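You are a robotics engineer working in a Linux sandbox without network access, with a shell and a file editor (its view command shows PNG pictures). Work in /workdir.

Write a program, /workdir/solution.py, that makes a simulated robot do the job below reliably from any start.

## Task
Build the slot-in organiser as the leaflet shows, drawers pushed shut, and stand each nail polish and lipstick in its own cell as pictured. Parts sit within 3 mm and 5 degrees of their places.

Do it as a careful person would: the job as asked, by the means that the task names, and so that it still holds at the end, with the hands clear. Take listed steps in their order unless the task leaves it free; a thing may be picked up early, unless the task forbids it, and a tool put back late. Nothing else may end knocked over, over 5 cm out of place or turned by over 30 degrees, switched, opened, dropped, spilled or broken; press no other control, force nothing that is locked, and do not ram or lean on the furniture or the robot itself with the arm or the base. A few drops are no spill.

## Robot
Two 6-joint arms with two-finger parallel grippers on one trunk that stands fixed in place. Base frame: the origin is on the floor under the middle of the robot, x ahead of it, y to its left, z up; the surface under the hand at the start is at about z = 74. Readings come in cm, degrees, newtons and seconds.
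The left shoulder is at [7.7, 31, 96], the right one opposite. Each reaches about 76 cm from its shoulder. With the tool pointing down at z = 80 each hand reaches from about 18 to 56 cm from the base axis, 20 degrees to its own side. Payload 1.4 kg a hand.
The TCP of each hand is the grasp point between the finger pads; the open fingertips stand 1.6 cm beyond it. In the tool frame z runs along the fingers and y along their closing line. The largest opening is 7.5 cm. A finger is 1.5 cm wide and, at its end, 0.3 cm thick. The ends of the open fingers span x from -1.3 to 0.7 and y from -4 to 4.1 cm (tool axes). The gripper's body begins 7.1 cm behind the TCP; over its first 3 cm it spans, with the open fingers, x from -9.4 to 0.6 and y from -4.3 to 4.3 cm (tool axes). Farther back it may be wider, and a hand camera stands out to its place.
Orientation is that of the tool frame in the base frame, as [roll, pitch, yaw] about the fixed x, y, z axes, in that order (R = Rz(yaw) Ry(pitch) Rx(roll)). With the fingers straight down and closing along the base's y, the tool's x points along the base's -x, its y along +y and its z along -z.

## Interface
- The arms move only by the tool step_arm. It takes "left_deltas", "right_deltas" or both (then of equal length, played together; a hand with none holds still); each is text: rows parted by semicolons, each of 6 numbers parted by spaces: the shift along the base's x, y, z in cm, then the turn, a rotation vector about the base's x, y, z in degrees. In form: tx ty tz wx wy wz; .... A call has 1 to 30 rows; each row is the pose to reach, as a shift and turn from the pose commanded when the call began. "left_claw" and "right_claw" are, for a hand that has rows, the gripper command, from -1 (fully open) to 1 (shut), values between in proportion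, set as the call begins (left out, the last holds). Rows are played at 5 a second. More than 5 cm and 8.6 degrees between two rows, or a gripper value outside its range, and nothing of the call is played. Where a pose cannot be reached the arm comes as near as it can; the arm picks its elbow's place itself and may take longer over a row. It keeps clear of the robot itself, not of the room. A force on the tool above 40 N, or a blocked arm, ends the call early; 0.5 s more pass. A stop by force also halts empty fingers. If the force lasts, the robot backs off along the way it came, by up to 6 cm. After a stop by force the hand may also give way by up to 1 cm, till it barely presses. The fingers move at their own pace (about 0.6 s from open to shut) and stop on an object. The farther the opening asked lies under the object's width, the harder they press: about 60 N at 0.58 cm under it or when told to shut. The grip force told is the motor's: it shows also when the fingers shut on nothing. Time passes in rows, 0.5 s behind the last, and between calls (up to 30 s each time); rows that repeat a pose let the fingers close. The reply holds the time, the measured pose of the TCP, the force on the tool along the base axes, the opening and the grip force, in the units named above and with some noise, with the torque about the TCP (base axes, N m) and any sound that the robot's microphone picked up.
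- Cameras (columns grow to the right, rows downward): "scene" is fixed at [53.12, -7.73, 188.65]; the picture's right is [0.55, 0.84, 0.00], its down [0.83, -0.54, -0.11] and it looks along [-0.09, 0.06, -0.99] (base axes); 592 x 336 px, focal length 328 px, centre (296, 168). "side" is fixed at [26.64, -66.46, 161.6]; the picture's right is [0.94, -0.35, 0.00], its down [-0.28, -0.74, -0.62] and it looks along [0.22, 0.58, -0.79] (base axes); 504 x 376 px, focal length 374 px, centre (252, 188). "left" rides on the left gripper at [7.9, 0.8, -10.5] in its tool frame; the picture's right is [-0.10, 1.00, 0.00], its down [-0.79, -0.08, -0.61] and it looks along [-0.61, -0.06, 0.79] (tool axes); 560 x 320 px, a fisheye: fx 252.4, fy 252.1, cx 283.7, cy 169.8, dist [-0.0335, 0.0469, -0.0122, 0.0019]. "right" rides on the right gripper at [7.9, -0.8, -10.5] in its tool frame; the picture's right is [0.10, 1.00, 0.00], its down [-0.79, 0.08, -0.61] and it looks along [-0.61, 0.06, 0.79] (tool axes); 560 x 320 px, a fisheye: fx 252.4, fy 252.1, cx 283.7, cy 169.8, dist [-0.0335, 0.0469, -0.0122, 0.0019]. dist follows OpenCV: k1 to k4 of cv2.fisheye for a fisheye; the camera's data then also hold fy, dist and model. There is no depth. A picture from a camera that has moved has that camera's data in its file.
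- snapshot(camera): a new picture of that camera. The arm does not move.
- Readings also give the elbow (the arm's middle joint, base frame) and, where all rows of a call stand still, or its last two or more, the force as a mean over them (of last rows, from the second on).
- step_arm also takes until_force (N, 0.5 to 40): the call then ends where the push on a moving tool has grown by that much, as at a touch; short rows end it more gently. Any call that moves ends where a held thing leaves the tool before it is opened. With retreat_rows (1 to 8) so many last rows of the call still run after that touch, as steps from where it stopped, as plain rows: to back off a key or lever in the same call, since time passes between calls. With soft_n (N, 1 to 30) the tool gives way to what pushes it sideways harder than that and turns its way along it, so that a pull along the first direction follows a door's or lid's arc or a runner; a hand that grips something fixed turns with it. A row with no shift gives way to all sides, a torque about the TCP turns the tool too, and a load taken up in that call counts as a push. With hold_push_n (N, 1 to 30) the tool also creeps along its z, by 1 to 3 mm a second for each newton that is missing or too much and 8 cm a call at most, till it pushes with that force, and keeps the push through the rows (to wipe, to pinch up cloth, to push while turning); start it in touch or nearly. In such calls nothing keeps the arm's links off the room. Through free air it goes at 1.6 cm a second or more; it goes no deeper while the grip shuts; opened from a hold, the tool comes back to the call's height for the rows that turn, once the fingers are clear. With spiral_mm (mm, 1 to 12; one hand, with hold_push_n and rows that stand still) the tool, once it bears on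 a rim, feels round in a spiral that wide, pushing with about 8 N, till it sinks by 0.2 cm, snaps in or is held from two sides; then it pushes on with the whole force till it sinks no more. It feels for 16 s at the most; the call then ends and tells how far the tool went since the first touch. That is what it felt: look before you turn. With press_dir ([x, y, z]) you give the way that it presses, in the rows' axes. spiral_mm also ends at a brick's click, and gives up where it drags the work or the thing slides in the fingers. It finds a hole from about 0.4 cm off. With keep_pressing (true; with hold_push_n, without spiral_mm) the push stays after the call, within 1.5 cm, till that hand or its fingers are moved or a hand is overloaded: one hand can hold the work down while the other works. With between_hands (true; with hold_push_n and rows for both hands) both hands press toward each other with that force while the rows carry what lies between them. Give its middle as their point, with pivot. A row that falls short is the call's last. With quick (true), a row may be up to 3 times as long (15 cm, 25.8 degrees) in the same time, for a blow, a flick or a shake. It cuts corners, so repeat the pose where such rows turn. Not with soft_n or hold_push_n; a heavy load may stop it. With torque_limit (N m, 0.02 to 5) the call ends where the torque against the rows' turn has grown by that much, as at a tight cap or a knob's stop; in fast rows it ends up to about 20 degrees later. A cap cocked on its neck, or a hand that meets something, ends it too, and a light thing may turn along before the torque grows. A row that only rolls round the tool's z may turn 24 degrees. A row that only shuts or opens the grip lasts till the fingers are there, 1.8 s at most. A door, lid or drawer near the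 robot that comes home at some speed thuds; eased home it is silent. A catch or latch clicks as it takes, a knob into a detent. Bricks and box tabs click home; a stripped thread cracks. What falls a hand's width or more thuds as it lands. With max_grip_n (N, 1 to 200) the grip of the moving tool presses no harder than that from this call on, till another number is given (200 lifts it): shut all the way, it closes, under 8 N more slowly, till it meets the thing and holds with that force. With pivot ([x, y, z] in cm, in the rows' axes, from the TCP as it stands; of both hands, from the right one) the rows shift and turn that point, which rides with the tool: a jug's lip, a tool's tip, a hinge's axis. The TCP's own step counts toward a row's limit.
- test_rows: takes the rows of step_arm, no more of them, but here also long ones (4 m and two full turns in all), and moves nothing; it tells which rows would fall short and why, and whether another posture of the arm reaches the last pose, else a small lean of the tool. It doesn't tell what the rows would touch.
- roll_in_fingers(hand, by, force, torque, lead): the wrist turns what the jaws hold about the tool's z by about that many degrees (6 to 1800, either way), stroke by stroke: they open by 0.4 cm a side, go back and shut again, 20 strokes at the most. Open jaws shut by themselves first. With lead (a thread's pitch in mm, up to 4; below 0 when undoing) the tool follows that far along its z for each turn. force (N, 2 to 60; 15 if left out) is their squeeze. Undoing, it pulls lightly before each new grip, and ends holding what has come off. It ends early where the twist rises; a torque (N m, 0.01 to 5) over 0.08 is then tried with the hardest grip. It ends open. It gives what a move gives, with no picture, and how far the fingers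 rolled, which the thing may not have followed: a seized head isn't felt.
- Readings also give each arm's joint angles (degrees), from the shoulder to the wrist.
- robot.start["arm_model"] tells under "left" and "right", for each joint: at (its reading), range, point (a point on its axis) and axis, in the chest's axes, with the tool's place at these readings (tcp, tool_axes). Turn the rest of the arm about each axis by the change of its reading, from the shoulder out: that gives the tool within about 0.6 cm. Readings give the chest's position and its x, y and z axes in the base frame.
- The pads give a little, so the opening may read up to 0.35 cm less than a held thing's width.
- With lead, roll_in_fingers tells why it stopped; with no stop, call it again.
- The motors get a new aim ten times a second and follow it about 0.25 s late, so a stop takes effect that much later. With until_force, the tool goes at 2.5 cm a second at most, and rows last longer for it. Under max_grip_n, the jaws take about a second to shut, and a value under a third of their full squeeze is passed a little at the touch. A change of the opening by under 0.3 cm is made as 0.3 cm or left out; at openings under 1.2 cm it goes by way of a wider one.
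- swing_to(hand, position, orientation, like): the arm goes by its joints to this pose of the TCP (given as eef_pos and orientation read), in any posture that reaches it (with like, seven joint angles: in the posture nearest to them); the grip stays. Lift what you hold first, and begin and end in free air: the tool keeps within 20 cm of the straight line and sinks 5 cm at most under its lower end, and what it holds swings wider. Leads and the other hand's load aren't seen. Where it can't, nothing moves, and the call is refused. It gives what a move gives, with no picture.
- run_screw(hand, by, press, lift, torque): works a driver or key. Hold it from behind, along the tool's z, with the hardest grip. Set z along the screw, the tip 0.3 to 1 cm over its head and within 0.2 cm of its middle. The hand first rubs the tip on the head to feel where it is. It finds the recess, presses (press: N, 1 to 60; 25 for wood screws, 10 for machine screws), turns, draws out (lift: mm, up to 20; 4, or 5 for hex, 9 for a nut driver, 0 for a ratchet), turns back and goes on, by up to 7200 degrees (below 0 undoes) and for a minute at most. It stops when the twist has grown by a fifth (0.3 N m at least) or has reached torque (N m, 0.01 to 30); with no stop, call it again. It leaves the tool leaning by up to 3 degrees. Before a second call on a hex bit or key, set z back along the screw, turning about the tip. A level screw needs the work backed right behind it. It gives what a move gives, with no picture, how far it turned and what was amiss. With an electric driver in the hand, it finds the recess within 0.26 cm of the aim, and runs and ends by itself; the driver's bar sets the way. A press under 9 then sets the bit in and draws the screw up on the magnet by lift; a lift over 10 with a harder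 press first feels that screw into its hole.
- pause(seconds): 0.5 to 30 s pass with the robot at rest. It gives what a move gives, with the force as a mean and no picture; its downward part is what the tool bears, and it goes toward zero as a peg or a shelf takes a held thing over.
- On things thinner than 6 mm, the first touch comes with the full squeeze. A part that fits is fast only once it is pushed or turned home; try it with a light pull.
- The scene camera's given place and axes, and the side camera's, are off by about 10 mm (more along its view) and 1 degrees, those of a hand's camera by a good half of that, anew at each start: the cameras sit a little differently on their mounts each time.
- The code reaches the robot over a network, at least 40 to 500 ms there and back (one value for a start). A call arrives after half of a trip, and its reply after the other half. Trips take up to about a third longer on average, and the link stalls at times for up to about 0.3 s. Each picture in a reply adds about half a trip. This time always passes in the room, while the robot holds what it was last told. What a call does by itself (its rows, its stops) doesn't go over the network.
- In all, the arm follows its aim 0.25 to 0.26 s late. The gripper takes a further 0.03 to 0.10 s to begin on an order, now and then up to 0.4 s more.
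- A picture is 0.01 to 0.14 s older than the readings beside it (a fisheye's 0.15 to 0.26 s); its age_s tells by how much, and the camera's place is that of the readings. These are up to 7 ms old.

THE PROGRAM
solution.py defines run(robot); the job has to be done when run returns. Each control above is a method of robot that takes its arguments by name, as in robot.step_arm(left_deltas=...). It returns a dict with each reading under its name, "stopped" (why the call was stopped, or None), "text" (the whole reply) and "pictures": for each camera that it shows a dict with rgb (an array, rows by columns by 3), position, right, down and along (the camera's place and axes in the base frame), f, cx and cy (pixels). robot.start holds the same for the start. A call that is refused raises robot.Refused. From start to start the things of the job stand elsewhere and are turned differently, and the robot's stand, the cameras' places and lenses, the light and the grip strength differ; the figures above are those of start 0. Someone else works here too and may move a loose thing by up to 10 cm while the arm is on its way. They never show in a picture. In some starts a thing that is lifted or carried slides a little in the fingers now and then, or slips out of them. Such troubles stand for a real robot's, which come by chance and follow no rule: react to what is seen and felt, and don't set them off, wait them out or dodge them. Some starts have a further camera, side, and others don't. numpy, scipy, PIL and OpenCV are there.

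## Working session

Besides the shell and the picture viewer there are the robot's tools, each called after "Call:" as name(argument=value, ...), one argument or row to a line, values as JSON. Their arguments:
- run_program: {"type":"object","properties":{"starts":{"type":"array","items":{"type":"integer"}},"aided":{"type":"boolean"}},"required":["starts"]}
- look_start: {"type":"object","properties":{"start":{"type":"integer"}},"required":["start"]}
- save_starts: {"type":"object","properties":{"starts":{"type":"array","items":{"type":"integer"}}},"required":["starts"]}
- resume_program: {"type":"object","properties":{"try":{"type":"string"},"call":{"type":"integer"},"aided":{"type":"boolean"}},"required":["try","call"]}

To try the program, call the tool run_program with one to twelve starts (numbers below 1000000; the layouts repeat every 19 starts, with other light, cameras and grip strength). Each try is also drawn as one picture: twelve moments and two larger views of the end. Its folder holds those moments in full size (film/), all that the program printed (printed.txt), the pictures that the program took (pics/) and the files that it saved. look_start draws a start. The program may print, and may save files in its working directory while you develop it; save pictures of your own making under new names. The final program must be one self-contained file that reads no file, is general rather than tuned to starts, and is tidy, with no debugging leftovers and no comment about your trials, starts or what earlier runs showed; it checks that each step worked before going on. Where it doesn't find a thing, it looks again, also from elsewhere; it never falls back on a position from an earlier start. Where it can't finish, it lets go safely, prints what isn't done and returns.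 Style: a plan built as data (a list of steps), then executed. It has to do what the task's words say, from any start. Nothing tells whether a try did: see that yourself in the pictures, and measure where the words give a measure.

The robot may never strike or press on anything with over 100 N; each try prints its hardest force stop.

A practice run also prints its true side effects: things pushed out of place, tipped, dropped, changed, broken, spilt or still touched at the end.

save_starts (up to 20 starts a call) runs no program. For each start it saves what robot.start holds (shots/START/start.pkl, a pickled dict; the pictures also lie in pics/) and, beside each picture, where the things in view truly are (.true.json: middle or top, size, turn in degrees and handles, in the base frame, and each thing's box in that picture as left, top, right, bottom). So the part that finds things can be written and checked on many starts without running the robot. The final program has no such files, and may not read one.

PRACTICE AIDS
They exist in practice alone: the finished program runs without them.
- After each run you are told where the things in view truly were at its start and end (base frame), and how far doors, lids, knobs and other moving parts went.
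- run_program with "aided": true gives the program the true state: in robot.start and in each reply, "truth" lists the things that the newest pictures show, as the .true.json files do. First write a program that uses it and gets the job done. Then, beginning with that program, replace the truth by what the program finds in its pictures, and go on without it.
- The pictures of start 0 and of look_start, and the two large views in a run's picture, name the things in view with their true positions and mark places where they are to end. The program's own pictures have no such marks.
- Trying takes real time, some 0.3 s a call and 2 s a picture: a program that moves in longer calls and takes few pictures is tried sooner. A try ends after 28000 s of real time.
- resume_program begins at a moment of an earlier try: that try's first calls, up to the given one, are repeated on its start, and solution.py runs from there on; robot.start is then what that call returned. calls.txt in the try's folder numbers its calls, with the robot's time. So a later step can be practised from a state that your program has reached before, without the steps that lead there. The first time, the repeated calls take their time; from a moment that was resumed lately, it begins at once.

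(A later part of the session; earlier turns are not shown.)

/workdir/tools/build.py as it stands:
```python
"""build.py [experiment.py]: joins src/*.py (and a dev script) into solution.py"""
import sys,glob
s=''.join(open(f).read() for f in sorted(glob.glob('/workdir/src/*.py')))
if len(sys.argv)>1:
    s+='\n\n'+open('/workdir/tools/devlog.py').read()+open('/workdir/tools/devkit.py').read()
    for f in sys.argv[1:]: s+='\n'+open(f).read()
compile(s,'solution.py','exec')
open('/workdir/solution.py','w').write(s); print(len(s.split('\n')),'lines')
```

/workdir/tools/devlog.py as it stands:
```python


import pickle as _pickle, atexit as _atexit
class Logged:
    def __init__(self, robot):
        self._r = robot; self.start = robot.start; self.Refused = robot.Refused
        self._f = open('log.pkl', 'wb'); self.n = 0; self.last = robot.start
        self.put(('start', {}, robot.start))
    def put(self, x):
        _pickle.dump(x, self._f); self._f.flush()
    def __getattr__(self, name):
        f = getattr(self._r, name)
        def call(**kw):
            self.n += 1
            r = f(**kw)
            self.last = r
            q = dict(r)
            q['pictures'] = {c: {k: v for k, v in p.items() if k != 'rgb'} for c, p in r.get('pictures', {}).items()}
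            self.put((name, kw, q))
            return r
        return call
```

Call:
run_program(
  starts=[221,222,223,224,225,226,227,229,238,233,234,239],
)

```text
start 221: the program ran to its end; ended at 1603 s after 765 calls; force stops 0; side effects: none; picture: runs/063_start221/film.png
truly, at the start (base frame, cm): organiser base middle [59.9, 2.2, 75.0], turned -108.0 degrees; back panel middle [71.2, 30.9, 77.5], turned -91.0 degrees; side panel middle [66.9, 37.2, 77.5], turned -91.0 degrees; side panel middle [66.7, 24.6, 77.5], turned -91.0 degrees; small drawer middle [42.4, -8.6, 76.2], turned -95.0 degrees; small drawer middle [52.8, -37.9, 76.7], turned -88.0 degrees; top deck middle [65.4, -31.5, 76.2], turned -88.0 degrees; long divider middle [62.4, 31.0, 76.0], turned -91.0 degrees; short divider middle [58.2, 37.0, 76.0], turned -91.0 degrees; short divider middle [58.1, 25.0, 76.0], turned -91.0 degrees; short divider middle [54.0, 31.1, 76.0], turned -91.0 degrees; teal nail polish middle [49.9, -30.3, 78.5], turned 164.0 degrees; yellow nail polish middle [43.8, -23.4, 78.5], turned -88.0 degrees; blue nail polish middle [44.3, -40.8, 78.5], turned -88.0 degrees; green nail polish middle [55.0, -29.5, 78.5], turned -172.0 degrees; red lipstick middle [54.9, 39.5, 78.2], turned 22.0 degrees
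truly, at the end (base frame, cm): organiser base middle [42.2, 1.9, 75.0], turned -91.0 degrees; back panel middle [45.9, 1.8, 77.8], turned -91.0 degrees; side panel middle [42.5, 10.8, 77.8], turned -1.0 degrees; side panel middle [42.0, -7.0, 77.8], turned -1.0 degrees; small drawer middle [40.5, -2.4, 77.8], turned -91.0 degrees; small drawer middle [40.7, 6.4, 77.8], turned -91.0 degrees; top deck middle [42.1, 1.9, 81.9], turned -91.0 degrees; long divider middle [42.1, 2.0, 82.7], turned 89.0 degrees; short divider middle [42.2, 6.3, 82.7], turned -1.0 degrees; short divider middle [42.0, -2.5, 82.7], turned -1.0 degrees; short divider middle [42.1, 2.0, 82.7], turned -1.0 degrees; teal nail polish middle [44.4, 8.5, 85.2], turned -153.0 degrees; yellow nail polish middle [44.3, 4.2, 85.2], turned 16.0 degrees; blue nail polish middle [44.1, -0.1, 85.2], turned 0.0 degrees; green nail polish middle [44.0, -4.5, 85.2], turned -144.0 degrees; red lipstick middle [40.1, 8.5, 84.9], turned 52.0 degrees
F 24 c674 the purple lipstick does not sit in its place
done to 99

start 222: the program ran to its end; ended at 944 s after 414 calls; force stops 0; side effects: none; picture: runs/063_start222/film.png
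truly, at the start (base frame, cm): organiser base middle [49.7, -21.5, 75.0], turned -28.0 degrees; back panel middle [68.7, 16.5, 77.5], turned -90.0 degrees; side panel middle [64.3, 22.8, 77.5], turned -90.0 degrees; side panel middle [64.3, 10.2, 77.5], turned -90.0 degrees; small drawer middle [55.2, -42.5, 76.7], turned -95.0 degrees; small drawer middle [54.1, -54.5, 76.7], turned -95.0 degrees; top deck middle [67.4, -49.6, 76.2], turned -95.0 degrees; long divider middle [59.9, 16.5, 76.0], turned -90.0 degrees; short divider middle [55.7, 22.5, 76.0], turned -90.0 degrees; short divider middle [55.7, 10.5, 76.0], turned -90.0 degrees; short divider middle [51.5, 16.5, 76.0], turned -90.0 degrees; teal nail polish middle [45.9, -50.6, 78.5], turned -95.0 degrees; yellow nail polish middle [47.9, -37.4, 78.5], turned -7.0 degrees; blue nail polish middle [41.6, -39.6, 78.0], turned -33.0 degrees; green nail polish middle [46.4, -44.8, 78.5], turned -95.0 degrees; red lipstick middle [45.3, 19.4, 78.2], turned -90.0 degrees
truly, at the end (base frame, cm): organiser base middle [46.2, -11.6, 75.0], turned -137.0 degrees; back panel middle [48.7, -14.3, 77.8], turned -137.0 degrees; side panel middle [52.8, -5.7, 77.8], turned -48.0 degrees; side panel middle [39.7, -17.7, 77.8], turned -47.0 degrees; small drawer middle [41.9, -13.5, 77.8], turned -137.0 degrees; small drawer middle [48.5, -7.5, 77.8], turned -137.0 degrees; top deck middle [46.2, -11.6, 81.9], turned -137.0 degrees; long divider middle [49.7, 16.2, 76.0], turned -90.0 degrees; short divider middle [45.5, 22.2, 76.0], turned -90.0 degrees; short divider middle [45.5, 10.2, 76.0], turned -90.0 degrees; short divider middle [41.3, 16.2, 76.0], turned -90.0 degrees; teal nail polish middle [45.9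, -50.6, 78.5], turned -95.0 degrees; yellow nail polish middle [44.1, -56.8, 78.5], turned -113.0 degrees; blue nail polish middle [38.8, -42.4, 78.0], turned 160.0 degrees; green nail polish middle [38.5, -48.3, 78.0], turned 84.0 degrees; red lipstick middle [35.3, 19.2, 78.2], turned -90.0 degrees
F 2 c110 the purple lipstick is not where it was
F 13 c409 the long divider is just out of reach
F 13 c410 the long divider cannot be carried to its place
F 13 c411 the long divider cannot be carried to its place
F 13 c414 the long divider cannot be carried to its place
F 13 c414 the long divider cannot be carried to its place
F 13 c414 the long divider cannot be carried to its place
F 13 c414 the long divider cannot be carried to its place
F 13 c414 the long divider cannot be carried to its place
GAVE UP 13 the long divider cannot be carried to its place

start 223: the program ran to its end; ended at 1657 s after 760 calls; force stops 0; side effects: none; picture: runs/063_start223/film.png
truly, at the start (base frame, cm): organiser base middle [55.4, -10.1, 75.0], turned -65.0 degrees; back panel middle [63.7, 21.5, 77.5], turned -90.0 degrees; side panel middle [59.3, 27.8, 77.5], turned -90.0 degrees; side panel middle [59.3, 15.2, 77.5], turned -90.0 degrees; small drawer middle [48.9, -38.5, 76.7], turned -88.0 degrees; small drawer middle [49.9, -52.8, 76.7], turned 7.0 degrees; top deck middle [62.0, -44.0, 76.2], turned -88.0 degrees; long divider middle [54.9, 21.5, 76.0], turned -90.0 degrees; short divider middle [50.7, 27.5, 76.0], turned -90.0 degrees; short divider middle [50.7, 15.5, 76.0], turned -90.0 degrees; short divider middle [46.5, 21.5, 76.0], turned -90.0 degrees; teal nail polish middle [40.7, -47.7, 78.5], turned -88.0 degrees; yellow nail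 polish middle [38.0, -22.7, 78.0], turned -136.0 degrees; blue nail polish middle [34.2, -54.9, 78.0], turned 162.0 degrees; green nail polish middle [35.1, -43.5, 78.0], turned 132.0 degrees; red lipstick middle [54.8, 7.2, 77.7], turned -21.0 degrees
truly, at the end (base frame, cm): organiser base middle [41.6, -6.1, 75.0], turned -104.0 degrees; back panel middle [45.2, -6.9, 77.8], turned -104.0 degrees; side panel middle [43.9, 2.6, 77.8], turned -14.0 degrees; side panel middle [39.6, -14.7, 77.8], turned -14.0 degrees; small drawer middle [39.1, -9.9, 77.8], turned -104.0 degrees; small drawer middle [41.2, -1.4, 77.8], turned -104.0 degrees; top deck middle [41.7, -6.0, 81.9], turned -104.0 degrees; long divider middle [41.7, -6.0, 82.7], turned -104.0 degrees; short divider middle [42.7, -1.7, 82.7], turned 166.0 degrees; short divider middle [40.6, -10.3, 82.7], turned -14.0 degrees; short divider middle [41.7, -6.0, 82.7], turned -14.0 degrees; teal nail polish middle [45.3, -0.1, 85.2], turned -26.0 degrees; yellow nail polish middle [44.2, -4.3, 85.2], turned -134.0 degrees; blue nail polish middle [43.2, -8.4, 85.2], turned 42.0 degrees; green nail polish middle [42.1, -12.8, 85.2], turned 162.0 degrees; red lipstick middle [41.1, 0.8, 84.9], turned -3.0 degrees
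F 24 c699 the purple lipstick does not sit in its place
done to 99

start 224: the program ran to its end; ended at 1562 s after 819 calls; force stops 0; side effects: none; picture: runs/063_start224/film.png
truly, at the start (base frame, cm): organiser base middle [53.4, -21.4, 75.0], turned -74.0 degrees; back panel middle [58.7, 11.5, 77.5], turned -90.0 degrees; side panel middle [54.3, 17.8, 77.5], turned -90.0 degrees; side panel middle [54.3, 5.2, 77.5], turned -90.0 degrees; small drawer middle [33.3, -27.6, 76.2], turned 57.0 degrees; small drawer middle [43.1, -57.3, 76.7], turned -89.0 degrees; top deck middle [55.8, -51.2, 76.2], turned -89.0 degrees; long divider middle [49.9, 11.5, 76.0], turned -90.0 degrees; short divider middle [45.7, 17.5, 76.0], turned -90.0 degrees; short divider middle [45.7, 5.5, 76.0], turned -90.0 degrees; short divider middle [41.5, 11.5, 76.0], turned -90.0 degrees; teal nail polish middle [39.3, -49.7, 78.5], turned 159.0 degrees; yellow nail polish middle [36.4, -40.6, 78.5], turned -77.0 degrees; blue nail polish middle [41.2, -65.9, 78.0], turned 30.0 degrees; green nail polish middle [34.4, -48.5, 78.5], turned -89.0 degrees; red lipstick middle [40.7, 19.0, 78.2], turned -54.0 degrees
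truly, at the end (base frame, cm): organiser base middle [40.3, -16.1, 75.0], turned -135.0 degrees; back panel middle [42.9, -18.7, 77.8], turned -135.0 degrees; side panel middle [46.6, -9.9, 77.8], turned -45.0 degrees; side panel middle [34.1, -22.5, 77.8], turned -45.0 degrees; small drawer middle [36.0, -18.2, 77.8], turned -135.0 degrees; small drawer middle [42.2, -12.0, 77.8], turned -135.0 degrees; top deck middle [40.3, -16.2, 81.9], turned -135.0 degrees; long divider middle [40.2, -16.2, 82.7], turned -135.0 degrees; short divider middle [43.4, -13.1, 82.7], turned 135.0 degrees; short divider middle [37.2, -19.3, 82.7], turned 135.0 degrees; short divider middle [40.3, -16.2, 82.7], turned 135.0 degrees; teal nail polish middle [46.4, -13.1, 85.2], turned -172.0 degrees; yellow nail polish middle [43.4, -16.1, 85.2], turned -78.0 degrees; blue nail polish middle [40.3, -19.1, 85.2], turned -103.0 degrees; green nail polish middle [37.1, -22.2, 85.2], turned -4.0 degrees; red lipstick middle [43.5, -10.3, 84.9], turned -24.0 degrees
F 22 c677 the red lipstick did not go home
done to 99

start 225: the program ran to its end; ended at 1449 s after 767 calls; force stops 0; side effects: none; picture: runs/063_start225/film.png
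truly, at the start (base frame, cm): organiser base middle [53.5, -10.2, 75.0], turned -134.0 degrees; back panel middle [63.7, 21.5, 77.5], turned -90.0 degrees; side panel middle [59.3, 27.8, 77.5], turned -90.0 degrees; side panel middle [59.3, 15.2, 77.5], turned -90.0 degrees; small drawer middle [47.7, -35.5, 76.7], turned -90.0 degrees; small drawer middle [47.7, -47.5, 76.7], turned -90.0 degrees; top deck middle [60.5, -41.5, 76.2], turned -90.0 degrees; long divider middle [54.9, 21.5, 76.0], turned -90.0 degrees; short divider middle [50.7, 27.5, 76.0], turned -90.0 degrees; short divider middle [50.7, 15.5, 76.0], turned -90.0 degrees; short divider middle [46.5, 21.5, 76.0], turned -90.0 degrees; teal nail polish middle [39.1, -44.4, 78.5], turned -90.0 degrees; yellow nail polish middle [37.8, -21.6, 78.0], turned 47.0 degrees; blue nail polish middle [40.5, -56.3, 78.0], turned 30.0 degrees; green nail polish middle [39.1, -38.6, 78.5], turned -90.0 degrees; red lipstick middle [34.2, 35.8, 77.7], turned -49.0 degrees
truly, at the end (base frame, cm): organiser base middle [40.7, -5.5, 75.0], turned -92.0 degrees; back panel middle [44.4, -5.6, 77.8], turned -91.0 degrees; side panel middle [41.0, 3.4, 77.8], turned -2.0 degrees; side panel middle [40.5, -14.4, 77.8], turned -2.0 degrees; small drawer middle [39.0, -9.9, 77.8], turned -92.0 degrees; small drawer middle [39.2, -1.0, 77.8], turned -92.0 degrees; top deck middle [40.7, -5.4, 81.9], turned -91.0 degrees; long divider middle [40.7, -5.4, 82.7], turned -91.0 degrees; short divider middle [40.7, -1.0, 82.7], turned -1.0 degrees; short divider middle [40.6, -9.8, 82.7], turned -1.0 degrees; short divider middle [40.7, -5.4, 82.7], turned -1.0 degrees; teal nail polish middle [43.0, 1.0, 85.2],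 turned 44.0 degrees; yellow nail polish middle [42.6, -3.3, 85.2], turned -148.0 degrees; blue nail polish middle [42.8, -7.5, 85.2], turned 75.0 degrees; green nail polish middle [42.5, -11.8, 85.2], turned 119.0 degrees; red lipstick middle [39.0, 1.1, 84.9], turned -80.0 degrees
F 13 c334 the long divider did not slip in
F 22 c640 the red lipstick does not sit in its place
done to 99

start 226: the program ran to its end; ended at 1879 s after 952 calls; force stops 0; side effects: org lipstick pink on the floor; picture: runs/063_start226/film.png
truly, at the start (base frame, cm): organiser base middle [54.4, -6.6, 75.0], turned -157.0 degrees; back panel middle [63.7, 31.5, 77.5], turned -90.0 degrees; side panel middle [59.3, 37.8, 77.5], turned -90.0 degrees; side panel middle [59.3, 25.2, 77.5], turned -90.0 degrees; small drawer middle [49.8, -26.5, 76.7], turned -86.0 degrees; small drawer middle [50.6, -38.5, 76.7], turned -86.0 degrees; top deck middle [63.0, -31.7, 76.2], turned -86.0 degrees; long divider middle [54.9, 31.5, 76.0], turned -90.0 degrees; short divider middle [50.7, 37.5, 76.0], turned -90.0 degrees; short divider middle [50.7, 25.5, 76.0], turned -90.0 degrees; short divider middle [46.5, 31.5, 76.0], turned -90.0 degrees; teal nail polish middle [34.0, -45.5, 78.0], turned 155.0 degrees; yellow nail polish middle [37.5, -7.2, 78.0], turned -50.0 degrees; blue nail polish middle [42.1, -41.7, 78.5], turned -86.0 degrees; green nail polish middle [41.4, -30.2, 78.5], turned -86.0 degrees; red lipstick middle [45.2, 42.9, 78.2], turned 21.0 degrees
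truly, at the end (base frame, cm): organiser base middle [40.2, 3.0, 75.0], turned -92.0 degrees; back panel middle [43.9, 2.9, 77.8], turned -92.0 degrees; side panel middle [40.6, 11.9, 77.8], turned -2.0 degrees; side panel middle [40.0, -5.9, 77.8], turned -2.0 degrees; small drawer middle [38.8, 7.5, 77.8], turned -92.0 degrees; small drawer middle [38.5, -1.3, 77.8], turned -92.0 degrees; top deck middle [40.2, 3.0, 81.9], turned -92.0 degrees; long divider middle [40.2, 3.0, 82.7], turned 88.0 degrees; short divider middle [40.4, 7.4, 82.7], turned 178.0 degrees; short divider middle [40.1, -1.4, 82.7], turned -2.0 degrees; short divider middle [40.2, 3.0, 82.7], turned 178.0 degrees; teal nail polish middle [42.4, 9.4, 85.2], turned -90.0 degrees; yellow nail polish middle [42.5, 5.2, 85.2], turned 112.0 degrees; blue nail polish middle [42.3, 0.9, 85.2], turned 33.0 degrees; green nail polish middle [42.1, -3.6, 85.2], turned -88.0 degrees; red lipstick middle [38.4, 9.6, 84.9], turned 29.0 degrees
F 22 c556 stopped in row 10 (left hand): the held thing left the tool;
F 22 c640 the red lipstick does not sit in its place
F 23 c676 the pink lipstick is not where it was
F 23 c712 the pink lipstick is nowhere to be seen
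GAVE UP 23 the pink lipstick is nowhere to be seen
F 24 c751 the pink lipstick is nowhere to be seen
F 23 c886 the pink lipstick is nowhere to be seen
F 23 c918 the pink lipstick is nowhere to be seen
GAVE UP 23 the pink lipstick is nowhere to be seen
F 26 c950 the pink lipstick is nowhere to be seen
done to 99

start 227: the program ran to its end; ended at 1545 s after 789 calls; force stops 0; side effects: none; picture: runs/063_start227/film.png
truly, at the start (base frame, cm): organiser base middle [58.8, -7.8, 75.0], turned 84.0 degrees; back panel middle [70.5, 24.6, 77.5], turned -92.0 degrees; side panel middle [66.3, 31.0, 77.5], turned -92.0 degrees; side panel middle [66.0, 18.4, 77.5], turned -92.0 degrees; small drawer middle [54.5, -32.1, 76.7], turned -96.0 degrees; small drawer middle [53.2, -44.1, 76.7], turned -96.0 degrees; top deck middle [66.6, -39.4, 76.2], turned -96.0 degrees; long divider middle [61.7, 24.9, 76.0], turned -92.0 degrees; short divider middle [57.7, 31.0, 76.0], turned -92.0 degrees; short divider middle [57.4, 19.0, 76.0], turned -92.0 degrees; short divider middle [53.3, 25.1, 76.0], turned -92.0 degrees; teal nail polish middle [45.0, -40.1, 78.5], turned -96.0 degrees; yellow nail polish middle [43.7, -20.4, 78.0], turned 81.0 degrees; blue nail polish middle [44.4, -45.9, 78.5], turned -96.0 degrees; green nail polish middle [45.6, -34.3, 78.5], turned -96.0 degrees; red lipstick middle [39.3, 25.4, 77.7], turned -140.0 degrees
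truly, at the end (base frame, cm): organiser base middle [41.4, -1.0, 75.0], turned -88.0 degrees; back panel middle [45.1, -0.8, 77.8], turned -87.0 degrees; side panel middle [41.1, 7.9, 77.8], turned 2.0 degrees; side panel middle [41.9, -9.9, 77.8], turned 3.0 degrees; small drawer middle [40.0, -5.5, 77.8], turned -88.0 degrees; small drawer middle [39.6, 3.3, 77.8], turned -88.0 degrees; top deck middle [41.4, -1.0, 81.9], turned -87.0 degrees; long divider middle [41.3, -1.0, 82.7], turned -87.0 degrees; short divider middle [41.1, 3.4, 82.7], turned -177.0 degrees; short divider middle [41.6, -5.4, 82.7], turned 3.0 degrees; short divider middle [41.3, -1.0, 82.7], turned 3.0 degrees; teal nail polish middle [43.0, 5.6, 85.2], turned 40.0 degrees; yellow nail polish middle [43.3, 1.3, 85.2], turned 113.0 degrees; blue nail polish middle [43.6, -3.0, 85.2], turned 10.0 degrees; green nail polish middle [43.8, -7.3, 85.2], turned -78.0 degrees; red lipstick middle [39.0, 5.5, 84.9], turned -47.0 degrees
F 11 c283 the second drawer is not where it was
F 21 c612 the green polish does not sit in its place
done to 99

start 229: the program ran to its end; ended at 1558 s after 760 calls; force stops 0; side effects: none; picture: runs/063_start229/film.png
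truly, at the start (base frame, cm): organiser base middle [45.2, -2.8, 75.0], turned -19.0 degrees; back panel middle [58.7, 21.5, 77.5], turned -90.0 degrees; side panel middle [54.3, 27.8, 77.5], turned -90.0 degrees; side panel middle [54.3, 15.2, 77.5], turned -90.0 degrees; small drawer middle [41.2, -38.2, 76.7], turned 90.0 degrees; small drawer middle [41.5, -48.1, 76.7], turned -92.0 degrees; top deck middle [54.5, -42.6, 76.2], turned -92.0 degrees; long divider middle [49.9, 21.5, 76.0], turned -90.0 degrees; short divider middle [45.7, 27.5, 76.0], turned -90.0 degrees; short divider middle [45.7, 15.5, 76.0], turned -90.0 degrees; short divider middle [41.5, 21.5, 76.0], turned -90.0 degrees; teal nail polish middle [33.0, -44.6, 78.5], turned -92.0 degrees; yellow nail polish middle [33.4, -21.8, 78.0], turned 62.0 degrees; blue nail polish middle [32.8, -50.4, 78.5], turned -92.0 degrees; green nail polish middle [33.3, -38.8, 78.5], turned -92.0 degrees; red lipstick middle [38.4, 32.8, 78.2], turned 89.0 degrees
truly, at the end (base frame, cm): organiser base middle [40.5, -5.5, 75.0], turned -106.0 degrees; back panel middle [44.0, -6.5, 77.8], turned -106.0 degrees; side panel middle [43.0, 3.1, 77.8], turned -16.0 degrees; side panel middle [38.2, -14.0, 77.8], turned -16.0 degrees; small drawer middle [37.8, -9.3, 77.8], turned -106.0 degrees; small drawer middle [40.2, -0.8, 77.8], turned -106.0 degrees; top deck middle [40.5, -5.4, 81.9], turned -106.0 degrees; long divider middle [40.5, -5.4, 82.7], turned 74.0 degrees; short divider middle [41.6, -1.1, 82.7], turned -16.0 degrees; short divider middle [39.2, -9.6, 82.7], turned -16.0 degrees; short divider middle [40.4, -5.4, 82.7], turned -16.0 degrees; teal nail polish middle [44.1, 0.3, 85.2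], turned 42.0 degrees; yellow nail polish middle [43.0, -4.0, 85.2], turned 61.0 degrees; blue nail polish middle [41.8, -8.1, 85.2], turned 56.0 degrees; green nail polish middle [40.6, -12.2, 85.2], turned 146.0 degrees; red lipstick middle [40.2, 1.5, 84.9], turned 72.0 degrees
F 9 c206 the first drawer did not slip in
F 11 c265 stopped in row 5 (right hand): the held thing left the tool;
F 25 c725 the orange lipstick does not sit in its place
done to 99

start 238: the program ran to its end; ended at 1604 s after 739 calls; force stops 0; side effects: none; picture: runs/063_start238/film.png
truly, at the start (base frame, cm): organiser base middle [50.3, -4.4, 75.0], turned -7.0 degrees; back panel middle [68.7, 31.5, 77.5], turned -90.0 degrees; side panel middle [64.3, 37.8, 77.5], turned -90.0 degrees; side panel middle [64.3, 25.2, 77.5], turned -90.0 degrees; small drawer middle [53.7, -28.0, 76.7], turned -92.0 degrees; small drawer middle [53.4, -40.0, 76.7], turned -92.0 degrees; top deck middle [66.4, -34.3, 76.2], turned -92.0 degrees; long divider middle [59.9, 31.5, 76.0], turned -90.0 degrees; short divider middle [55.7, 37.5, 76.0], turned -90.0 degrees; short divider middle [55.7, 25.5, 76.0], turned -90.0 degrees; short divider middle [51.5, 31.5, 76.0], turned -90.0 degrees; teal nail polish middle [44.9, -36.6, 78.5], turned -92.0 degrees; yellow nail polish middle [45.2, -25.0, 78.5], turned -92.0 degrees; blue nail polish middle [44.7, -42.4, 78.5], turned -92.0 degrees; green nail polish middle [45.0, -30.8, 78.5], turned -92.0 degrees; red lipstick middle [44.3, 28.3, 78.2], turned 106.0 degrees
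truly, at the end (base frame, cm): organiser base middle [41.7, 4.2, 75.0], turned -90.0 degrees; back panel middle [45.4, 4.3, 77.8], turned -90.0 degrees; side panel middle [41.8, 13.2, 77.8], turned 0.0 degrees; side panel middle [41.9, -4.6, 77.8], turned 0.0 degrees; small drawer middle [40.2, -0.1, 77.8], turned -90.0 degrees; small drawer middle [40.2, 8.7, 77.8], turned -90.0 degrees; top deck middle [41.8, 4.3, 81.9], turned -90.0 degrees; long divider middle [41.8, 4.3, 82.7], turned 90.0 degrees; short divider middle [41.8, 8.7, 82.7], turned 0.0 degrees; short divider middle [41.8, -0.1, 82.7], turned 0.0 degrees; short divider middle [41.8, 4.3, 82.7], turned -180.0 degrees; teal nail polish middle [43.9, 10.8, 85.2], turned -46.0 degrees; yellow nail polish middle [43.9, 6.6, 85.2], turned 30.0 degrees; blue nail polish middle [43.8, 2.2, 85.2], turned -1.0 degrees; green nail polish middle [43.8, -2.1, 85.2], turned -16.0 degrees; red lipstick middle [39.9, 10.9, 84.9], turned 107.0 degrees
F 24 c666 the purple lipstick did not go home
done to 99

start 233: the program ran to its end; ended at 1927 s after 998 calls; force stops 0; side effects: none; picture: runs/063_start233/film.png
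truly, at the start (base frame, cm): organiser base middle [52.6, -8.7, 75.0], turned 80.0 degrees; back panel middle [63.7, 26.5, 77.5], turned -90.0 degrees; side panel middle [59.3, 32.8, 77.5], turned -90.0 degrees; side panel middle [59.3, 20.2, 77.5], turned -90.0 degrees; small drawer middle [49.2, -33.0, 76.7], turned -93.0 degrees; small drawer middle [49.2, -44.5, 76.7], turned 8.0 degrees; top deck middle [61.6, -39.7, 76.2], turned -93.0 degrees; long divider middle [54.9, 26.5, 76.0], turned -90.0 degrees; short divider middle [50.7, 32.5, 76.0], turned -90.0 degrees; short divider middle [50.7, 20.5, 76.0], turned -90.0 degrees; short divider middle [46.5, 26.5, 76.0], turned -90.0 degrees; teal nail polish middle [35.5, -29.2, 78.0], turned 152.0 degrees; yellow nail polish middle [40.7, -29.8, 78.5], turned -93.0 degrees; blue nail polish middle [40.0, -48.8, 78.5], turned -153.0 degrees; green nail polish middle [40.4, -35.6, 78.5], turned -93.0 degrees; red lipstick middle [37.9, 31.9, 78.2], turned -134.0 degrees
truly, at the end (base frame, cm): organiser base middle [40.3, 0.4, 75.0], turned -90.0 degrees; back panel middle [44.0, 0.5, 77.8], turned -89.0 degrees; side panel middle [40.3, 9.4, 77.8], turned 0.0 degrees; side panel middle [40.4, -8.4, 77.8], turned 1.0 degrees; small drawer middle [38.7, -3.9, 77.8], turned -90.0 degrees; small drawer middle [38.7, 4.9, 77.8], turned -89.0 degrees; top deck middle [40.2, 0.5, 81.9], turned -89.0 degrees; long divider middle [40.2, 0.5, 82.7], turned -89.0 degrees; short divider middle [40.2, 4.9, 82.7], turned -179.0 degrees; short divider middle [40.3, -3.9, 82.7], turned 1.0 degrees; short divider middle [40.2, 0.5, 82.7], turned 1.0 degrees; teal nail polish middle [42.1, 7.2, 85.2], turned -130.0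 degrees; yellow nail polish middle [42.2, 2.8, 85.2], turned 57.0 degrees; blue nail polish middle [42.2, -1.5, 85.2], turned -32.0 degrees; green nail polish middle [42.4, -5.8, 85.2], turned 117.0 degrees; red lipstick middle [38.2, 7.1, 84.9], turned 166.0 degrees
F 24 c706 the purple lipstick is not where it was
F 24 c711 the purple lipstick is not where it was
F 24 c752 the purple lipstick is nowhere to be seen
GAVE UP 24 the purple lipstick is nowhere to be seen
F 25 c795 the purple lipstick is nowhere to be seen
F 24 c909 the purple lipstick is nowhere to be seen
F 24 c951 the purple lipstick is nowhere to be seen
GAVE UP 24 the purple lipstick is nowhere to be seen
F 26 c994 the purple lipstick is nowhere to be seen
done to 99

start 234: the program ran to its end; ended at 1419 s after 739 calls; force stops 0; side effects: none; picture: runs/063_start234/film.png
truly, at the start (base frame, cm): organiser base middle [59.4, -4.1, 75.0], turned 103.0 degrees; back panel middle [68.7, 26.5, 77.5], turned -90.0 degrees; side panel middle [64.3, 32.8, 77.5], turned -90.0 degrees; side panel middle [64.3, 20.2, 77.5], turned -90.0 degrees; small drawer middle [43.4, -11.6, 76.2], turned -46.0 degrees; small drawer middle [50.9, -44.7, 76.7], turned -99.0 degrees; top deck middle [64.5, -40.9, 76.2], turned -99.0 degrees; long divider middle [59.9, 26.5, 76.0], turned -90.0 degrees; short divider middle [55.7, 32.5, 76.0], turned -90.0 degrees; short divider middle [55.7, 20.5, 76.0], turned -90.0 degrees; short divider middle [51.5, 26.5, 76.0], turned -90.0 degrees; teal nail polish middle [47.9, -37.1, 78.5], turned -103.0 degrees; yellow nail polish middle [53.8, -32.7, 78.5], turned -177.0 degrees; blue nail polish middle [42.3, -44.0, 78.5], turned -84.0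 degrees; green nail polish middle [42.6, -35.5, 78.5], turned 24.0 degrees; red lipstick middle [52.9, 18.7, 78.2], turned 174.0 degrees
truly, at the end (base frame, cm): organiser base middle [41.7, 0.2, 75.0], turned -92.0 degrees; back panel middle [45.4, 0.1, 77.8], turned -92.0 degrees; side panel middle [42.1, 9.1, 77.8], turned -2.0 degrees; side panel middle [41.6, -8.7, 77.8], turned -2.0 degrees; small drawer middle [40.3, 4.6, 77.8], turned -92.0 degrees; small drawer middle [40.0, -4.2, 77.8], turned -92.0 degrees; top deck middle [41.8, 0.2, 81.9], turned -92.0 degrees; long divider middle [41.8, 0.2, 82.7], turned -92.0 degrees; short divider middle [41.9, 4.6, 82.7], turned 178.0 degrees; short divider middle [41.7, -4.2, 82.7], turned -2.0 degrees; short divider middle [41.8, 0.2, 82.7], turned -2.0 degrees; teal nail polish middle [44.0, 6.8, 85.2], turned -44.0 degrees; yellow nail polish middle [43.9, 2.4, 85.2], turned -87.0 degrees; blue nail polish middle [43.8, -1.9, 85.2], turned -54.0 degrees; green nail polish middle [43.7, -6.3, 85.2], turned -127.0 degrees; red lipstick middle [39.9, 6.8, 84.9], turned 9.0 degrees
F 24 c677 the purple lipstick is not where it was
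done to 99

start 239: the program ran to its end; ended at 1456 s after 725 calls; force stops 0; side effects: none; picture: runs/063_start239/film.png
truly, at the start (base frame, cm): organiser base middle [51.5, -19.9, 75.0], turned -94.0 degrees; back panel middle [58.7, 11.5, 77.5], turned -90.0 degrees; side panel middle [54.3, 17.8, 77.5], turned -90.0 degrees; side panel middle [54.3, 5.2, 77.5], turned -90.0 degrees; small drawer middle [33.1, -23.2, 76.2], turned 30.0 degrees; small drawer middle [42.4, -55.1, 76.7], turned 87.0 degrees; top deck middle [56.1, -51.2, 76.2], turned -101.0 degrees; long divider middle [49.9, 11.5, 76.0], turned -90.0 degrees; short divider middle [45.7, 17.5, 76.0], turned -90.0 degrees; short divider middle [45.7, 5.5, 76.0], turned -90.0 degrees; short divider middle [41.5, 11.5, 76.0], turned -90.0 degrees; teal nail polish middle [41.8, -65.7, 78.0], turned 57.0 degrees; yellow nail polish middle [36.8, -38.6, 78.5], turned -101.0 degrees; blue nail polish middle [41.0, -46.5, 78.5], turned 64.0 degrees; green nail polish middle [34.9, -46.4, 78.5], turned 66.0 degrees; red lipstick middle [35.4, 22.9, 78.2], turned -91.0 degrees
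truly, at the end (base frame, cm): organiser base middle [40.5, -15.7, 75.0], turned -138.0 degrees; back panel middle [43.0, -18.5, 77.8], turned -138.0 degrees; side panel middle [47.2, -9.9, 77.8], turned -48.0 degrees; side panel middle [33.9, -21.7, 77.8], turned -48.0 degrees; small drawer middle [42.8, -11.6, 77.8], turned -138.0 degrees; small drawer middle [36.2, -17.5, 77.8], turned -139.0 degrees; top deck middle [40.5, -15.7, 81.9], turned -138.0 degrees; long divider middle [40.5, -15.7, 82.7], turned -138.0 degrees; short divider middle [43.8, -12.8, 82.7], turned 132.0 degrees; short divider middle [37.2, -18.7, 82.7], turned 132.0 degrees; short divider middle [40.5, -15.7, 82.7], turned 132.0 degrees; teal nail polish middle [46.8, -12.8, 85.2], turned 130.0 degrees; yellow nail polish middle [43.5, -15.7, 85.2], turned -104.0 degrees; blue nail polish middle [40.1, -18.5, 85.2], turned 17.0 degrees; green nail polish middle [37.0, -21.5, 85.2], turned -26.0 degrees; red lipstick middle [43.9, -9.9, 84.9], turned -60.0 degrees
done to 99
```

```bash
cd /workdir && python3 tools/build.py && echo ---222 && grep -n "^## 13 " runs/063_start222/dev.txt | head -2 && awk '/^## 13 fit_in long divider 0/{p=1} p{print; n++} n>45{exit}' runs/063_start222/dev.txt | cut -c1-190
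```

```text
3437 lines
---222
583:## 13 fit_in long divider 0
591:## 13 fit_in long divider 1
## 13 fit_in long divider 0
  SEIZE right ways 0 cost 24.9 [-2.2 0.0 1.8] tool tilt 41
    c406 t915 r n30 at[49.7 14.2 84.9] off[0.15 0.04 0.26 0.2 -0.2 -0.1] F[4 4 0] w0.00/44 head pan, tilt: [-4.4, 66.0]
    c407 t916 r n2 at[49.7 14.2 84.8] off[0.15 0.03 0.20 0.1 -0.1 -0.0] F[-0 -0 1] w0.00/43 head pan, tilt: [-4.4, 66.0]
  L408 0.2s r[-0.39 -0.10 0.13 1.3 0.7 -1.2] | londiv 1.00/40 rac 0.97/47 rigdiv 0.81/53 lefdiv 0.84/38 middiv 0.82/61 redlip 0.93/57
    c409 t918 r n2 at[49.7 14.2 84.8] off[0.16 0.06 0.21 0.1 -0.1 0.1] F[0 0 0] w2.51/0 head pan, tilt: [-4.4, 66.0]
FAILED the long divider is just out of reach
== f13_0 call 409 cpu 77
## 13 fit_in long divider 1
  L410 0.2s r[-0.01 -0.00 -0.01 -0.0 0.0 -0.0] | londiv 0.99/40 rigdiv 0.82/53 lefdiv 0.81/38 rac 0.97/47 middiv 0.84/61 redlip 0.94/57
FAILED the long divider cannot be carried to its place
== f13_1 call 410 cpu 86
## 13 fit_in long divider 2
  L411 0.2s r[-0.01 -0.00 0.01 -0.0 -0.0 0.0] | londiv 1.00/40 rigdiv 0.87/54 lefdiv 0.94/38 rac 0.97/48 middiv 0.88/62 redlip 0.95/57
FAILED the long divider cannot be carried to its place
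== f13_2 call 411 cpu 94
## 13 fit_in long divider 3
  L412 0.2s r[-0.00 -0.00 0.00 -0.0 -0.0 -0.0] | londiv 0.98/41 rigdiv 0.79/52 lefdiv 0.79/38 rac 0.96/48 middiv 0.79/62 redlip 0.96/57
    c413 t942 r n30 at[21.1 -42.6 103.3] off[0.12 -0.06 0.21 -0.2 -0.1 -0.0] F[0 0 0] w2.51/0 head pan, tilt: [-4.4, 66.0]
    c414 t944 r n1 at[21.1 -42.6 103.3] off[0.12 -0.06 0.21 -0.2 -0.1 -0.0] F[1 -2 1] w2.51/0 head pan, tilt: [-4.4, 66.0]
FAILED the long divider cannot be carried to its place
== f13_3 call 414 cpu 103
## 13 fit_in long divider 4
FAILED the long divider cannot be carried to its place
== f13_4 call 414 cpu 111
## 13 fit_in long divider 5
FAILED the long divider cannot be carried to its place
== f13_5 call 414 cpu 119
## 13 fit_in long divider 6
FAILED the long divider cannot be carried to its place
== f13_6 call 414 cpu 127
## 13 fit_in long divider 7
FAILED the long divider cannot be carried to its place
== f13_7 call 414 cpu 135
## 13 fit_in long divider 8
FAILED the long divider cannot be carried to its place
== end call 414 cpu 144
```

```bash
cd /workdir && echo ---226 && grep -n "pink" runs/063_start226/dev.txt | head -8 | cut -c1-150; awk '/^## 22 fit_in red lipstick 0/{p=1} p{print; n++} n>75{exit}' runs/063_start226/dev.txt | cut -c1-170
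```

```text
---226
15:  find pink lipstick 1.57 [42.1 19.8 74.5] yaw 0 tilt 0
883:## 23 fit_in pink lipstick 0
887:FAILED the pink lipstick is not where it was
889:## 23 fit_in pink lipstick 1
904:  find pink lipstick None
911:  find pink lipstick -0.84 [41.6 28.4 74.7] yaw 12 tilt 45
914:  find pink lipstick None
921:  find pink lipstick 0.26 [53.3 -6.0 75.0] yaw -113 tilt 58
## 22 fit_in red lipstick 0
  SEIZE left ways 0 cost 1.7 [0.0 0.0 5.2] tool tilt 10
    c547 t1085 l n21 at[43.3 42.7 88.3] off[-0.18 0.03 -0.08 -0.2 0.2 0.1] F[-1 -0 -1] w7.47/0
  L548 0.2s l[-0.14 -0.26 -0.03 0.2 -0.1 0.1] | redlip 1.00/47 rac 0.90/50 oralip 1.00/42 purlip 0.97/49 pinlip 0.91/27
    c549 t1087 l n4 at[43.3 42.7 88.3] off[-0.17 0.01 -0.08 -0.3 0.2 0.1] F[-1 -1 0] w3.95/0
    c550 t1090 l n10 at[43.9 43.1 84.4] off[0.10 0.08 -0.02 -0.1 -0.1 0.2] F[1 0 1] w3.95/0
  L551 0.1s l[0.00 -0.03 -0.02 -0.1 -0.0 -0.0] | redlip 0.98/61 rac 0.77/50 oralip 0.98/64 purlip 0.95/66 pinlip 0.90/5
    c552 t1093 l n10 at[44.2 43.3 81.4] off[-0.07 0.11 0.05 -0.0 -0.0 0.2] F[-0 0 0] w3.95/0
    c553 t1094 l n4 at[44.2 43.3 81.4] off[-0.08 0.11 0.05 -0.0 -0.0 0.2] F[-0 -1 0] w2.11/58
    c554 t1097 l n8 at[44.0 43.3 83.0] off[-0.21 0.01 -0.19 -0.1 0.3 0.1] F[1 -1 -0] w2.11/56
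    c555 t1102 r n22 at[21.0 -42.5 103.2] off[0.04 -0.00 0.15 -0.1 -0.0 -0.1] F[1 -0 1] w2.70/0
    c556 t1105 l n21 at[45.2 21.2 94.0] off[0.00 0.00 0.00 0.0 0.0 0.0] F[-0 0 -1] w0.00/44 heard: thud stopped in row 10 (left hand): the held thing left the tool; the c
FAILED stopped in row 10 (left hand): the held thing left the tool; the commanded pose is now the measured one
== f22_0 call 556 cpu 77
## 22 fit_in red lipstick 1
    c557 t1106 l n2 at[45.1 21.3 93.9] off[-0.10 0.07 -0.18 -0.0 0.3 -0.0] F[-1 0 -1] w1.20/0 heard: thud, thud
    c558 t1108 l n8 at[45.1 21.3 95.7] off[-0.06 -0.00 -0.20 0.1 0.2 0.0] F[-0 0 -1] w1.20/0
  L560 0.4s l[-0.22 -0.48 -0.34 -0.4 0.2 0.1] | teapol 0.88/50 redlip 0.00/35 pinlip 0.00/13 dec 0.95/102 purlip 0.95/28 londiv 0.96/57
    c561 t1115 l n19 at[38.4 26.4 101.7] off[-0.04 0.08 -0.01 0.1 -0.2 -0.0] F[0 0 0] w1.20/0
    c562 t1116 l n2 at[38.4 26.4 101.8] off[-0.03 0.05 0.04 -0.1 -0.1 0.1] F[1 0 -1] w7.43/0
  L563 0.2s l[0.30 -0.67 -0.01 -1.3 0.0 -0.4] | pinlip 0.00/14 purlip 0.97/15 rac 1.00/32 dec 0.94/76 bas 0.46/37 teapol 0.87/29
     judged 1.81 c [42.2 25.8 76.4] tilt 68
     judged 1.77 c [41.6 25.6 77.5] tilt 50
     judged 1.72 c [42.0 25.7 76.2] tilt 71
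     judged 1.68 c [42.2 25.7 75.4] tilt 92
     judged 0.00 c [45.4 21.5 78.2] tilt 0
     judged 1.76 c [41.6 25.6 77.4] tilt 50
     judged 1.74 c [41.7 25.7 77.4] tilt 130
  facing red lipstick -88 -0.35
  facing red lipstick -88 0.35
    c564 t1120 l n12 at[37.9 20.4 92.0] off[0.06 0.01 0.04 -0.1 -0.1 0.1] F[1 1 0] w7.43/0
  L565 0.3s l[-0.46 0.16 0.37 1.0 0.8 -0.6] | purlip 0.85/39 rac 0.82/67 pinlip 0.18/39 dec 1.00/9
  L565w 0.4s l[-0.48 0.19 0.39 1.1 0.9 -0.7] | purlip 0.85/39 rac 0.82/67 pinlip 0.17/40 dec 1.00/9
     judged 1.77 c [42.1 25.6 75.8] tilt 94
     judged 1.76 c [41.9 25.6 75.8] tilt 86
     judged 0.99 c [41.3 25.5 77.5] tilt 137
     judged 1.31 c [42.0 25.7 76.7] tilt 112
     judged 1.20 c [41.4 25.6 77.3] tilt 131
     judged 1.79 c [41.9 25.5 75.9] tilt 92
     judged 1.82 c [41.9 25.6 75.9] tilt 89
  facing red lipstick -68 -0.35
  facing red lipstick -68 -0.39
  facing red lipstick -68 0.37
  facing red lipstick -68 0.44
  EXAMINED True redlip c[41.9 25.6 75.9] yaw -68 tilt 89
  SEIZE left ways 1 cost 5.4 [-0.5 0.0 1.4] tool tilt 20
    c566 t1127 l n16 at[45.9 25.1 83.3] off[-0.07 -0.16 -0.02 0.0 -0.1 -0.0] F[-2 1 0] w7.43/0
  L567 0.4s l[-0.20 -0.19 -0.30 0.0 -1.0 -0.5] | redlip 0.92/59 rac 0.92/56 purlip 0.89/54 pinlip 0.03/32 bas 0.83/70 dec 1.00/85 bacpan 1.00/8
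    c568 t1129 l n4 at[45.9 25.1 83.3] off[-0.05 -0.14 0.01 0.1 0.2 -0.1] F[-2 -0 1] w3.29/0
    c569 t1132 l n10 at[45.1 25.8 79.5] off[0.13 0.00 0.08 -0.3 -0.3 -0.2] F[0 0 0] w3.29/0
  L570 0.3s l[-0.05 0.00 -0.03 -0.1 -0.2 -0.1] | redlip 0.82/75 rac 0.93/73 purlip 0.83/64 pinlip 0.03/35 bas 0.99/94 dec 1.00/56 bacpan 0.99/15
    c571 t1135 l n9 at[44.2 26.2 76.7] off[0.09 0.01 -0.32 0.0 -0.2 0.1] F[0 0 0] w3.29/0
    c572 t1137 l n4 at[44.1 26.3 76.6] off[-0.02 0.09 -0.38 -0.2 -0.0 0.1] F[0 0 0] w2.11/57
    c573 t1139 l n9 at[44.0 26.1 78.1] off[-0.27 -0.03 -0.24 0.0 0.4 -0.1] F[-0 1 0] w2.11/57
  HAND_OVER
    c574 t1145 l n20 at[37.5 24.9 92.0] off[-0.01 0.03 0.06 0.0 0.1 0.1] F[0 0 0] w2.11/57
  L575 0.2s l[-0.06 -0.43 -0.12 -0.8 0.4 -0.2] | redlip 0.88/65 pinlip 0.00/7 dec 0.94/97 teapol 0.91/42 londiv 0.90/30 bas 0.71/25  grip[-0.37 0.02 -0.30 -0.3 0.3 0.2]
    c576 t1146 r n2 at[21.0 -42.5 103.2] off[0.05 0.02 0.14 -0.1 -0.0 -0.0] F[0 1 -1] w7.49/0
  SEIZE right ways 0 cost 3.0 [0.0 0.0 5.2] tool tilt 70
    c577 t1153 r n30 at[39.0 10.9 96.5] off[4.51 -4.18 -0.12 -1.2 7.0 -9.5] F[-0 -1 0] w7.49/0
    c578 t1155 r n6 at[34.6 15.0 96.6] off[0.16 -0.13 -0.04 0.2 0.3 -0.1] F[0 0 1] w7.49/0
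  L579 0.4s r[-0.22 0.06 0.23 -0.8 0.8 0.2] | redlip 0.95/60 pinlip 0.02/39 purlip 0.85/28 dec 0.88/118 teapol 0.98/27 londiv 1.00/24  grip[-0.00 -0.03 -0.04 0.7 -1.6 -0.
    c580 t1157 r n4 at[34.6 15.0 96.5] off[0.12 -0.11 -0.09 0.3 0.3 0.1] F[0 -0 1] w3.99/0
    c581 t1160 r n9 at[35.4 16.8 93.9] off[0.16 -0.22 -0.19 -0.2 0.1 -0.1] F[-0 -1 1] w3.99/0
  L582 0.4s r[-0.17 0.02 0.06 -0.1 -0.1 -0.0] | redlip 0.95/77 pinlip 0.04/47 purlip 0.89/39 dec 0.89/113 teapol 1.00/13 londiv 1.00/16  grip[-0.01 -0.01 0.02 0.2 0.1 -0.
    c583 t1163 r n10 at[36.0 19.9 93.2] off[0.03 -0.03 0.12 0.2 -0.0 0.2] F[1 -1 1] w3.99/0
    c584 t1165 r n4 at[36.0 19.9 93.2] off[0.07 -0.03 0.09 0.3 0.3 -0.3] F[-0 -1 0] w2.13/58
    c585 t1166 l n2 at[37.5 24.9 91.9] off[-0.03 0.04 -0.04 0.0 0.1 0.2] F[0 0 -1] w3.40/0
    c586 t1169 l n13 at[37.1 29.0 97.6] off[-0.07 -0.02 0.02 0.1 0.1 0.3] F[-1 -1 -1] w3.40/0
    c587 t1172 l n12 at[20.9 42.6 103.2] off[-0.05 0.10 0.13 -0.1 -0.2 0.3] F[0 -0 -0] w3.40/0
    c588 t1179 r n30 at[37.8 9.8 98.4] off[0.19 0.02 0.09 -0.0 0.0 -0.3] F[-1 -1 0] w2.13/56
    c589 t1185 l n25 at[33.6 24.9 104.6] off[-0.04 0.03 0.13 -0.0 -0.4 -0.1] F[0 -0 -0] w3.40/0
    c590 t1186 l n2 at[33.6 24.8 104.6] off[-0.08 0.02 0.12 0.1 -0.5 -0.2] F[-0 0 -1] w7.39/0
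  L592 0.5s r[0.18 0.37 -0.03 0.4 0.1 -0.4] l[-0.00 0.14 0.06 0.4 -0.0 -0.4] | redlip 0.91/92 dec 0.89/224 middiv 0.92/30 londiv 0.96/97 blupol 0.82/53 yelpol 0.93/68 bas
    c593 t1191 r n16 at[37.6 9.2 91.9] off[0.19 0.02 0.01 -0.3 -0.1 -0.5] F[1 2 0] w2.13/57
  L595 0.5s r[0.03 -0.09 0.04 -0.0 0.1 -0.0] l[0.03 0.02 0.01 0.1 -0.0 0.1] | redlip 0.87/87 dec 0.87/356 middiv 0.96/43 londiv 0.91/98 blupol 0.82/70 yelpol 0.93/78 bas 
```

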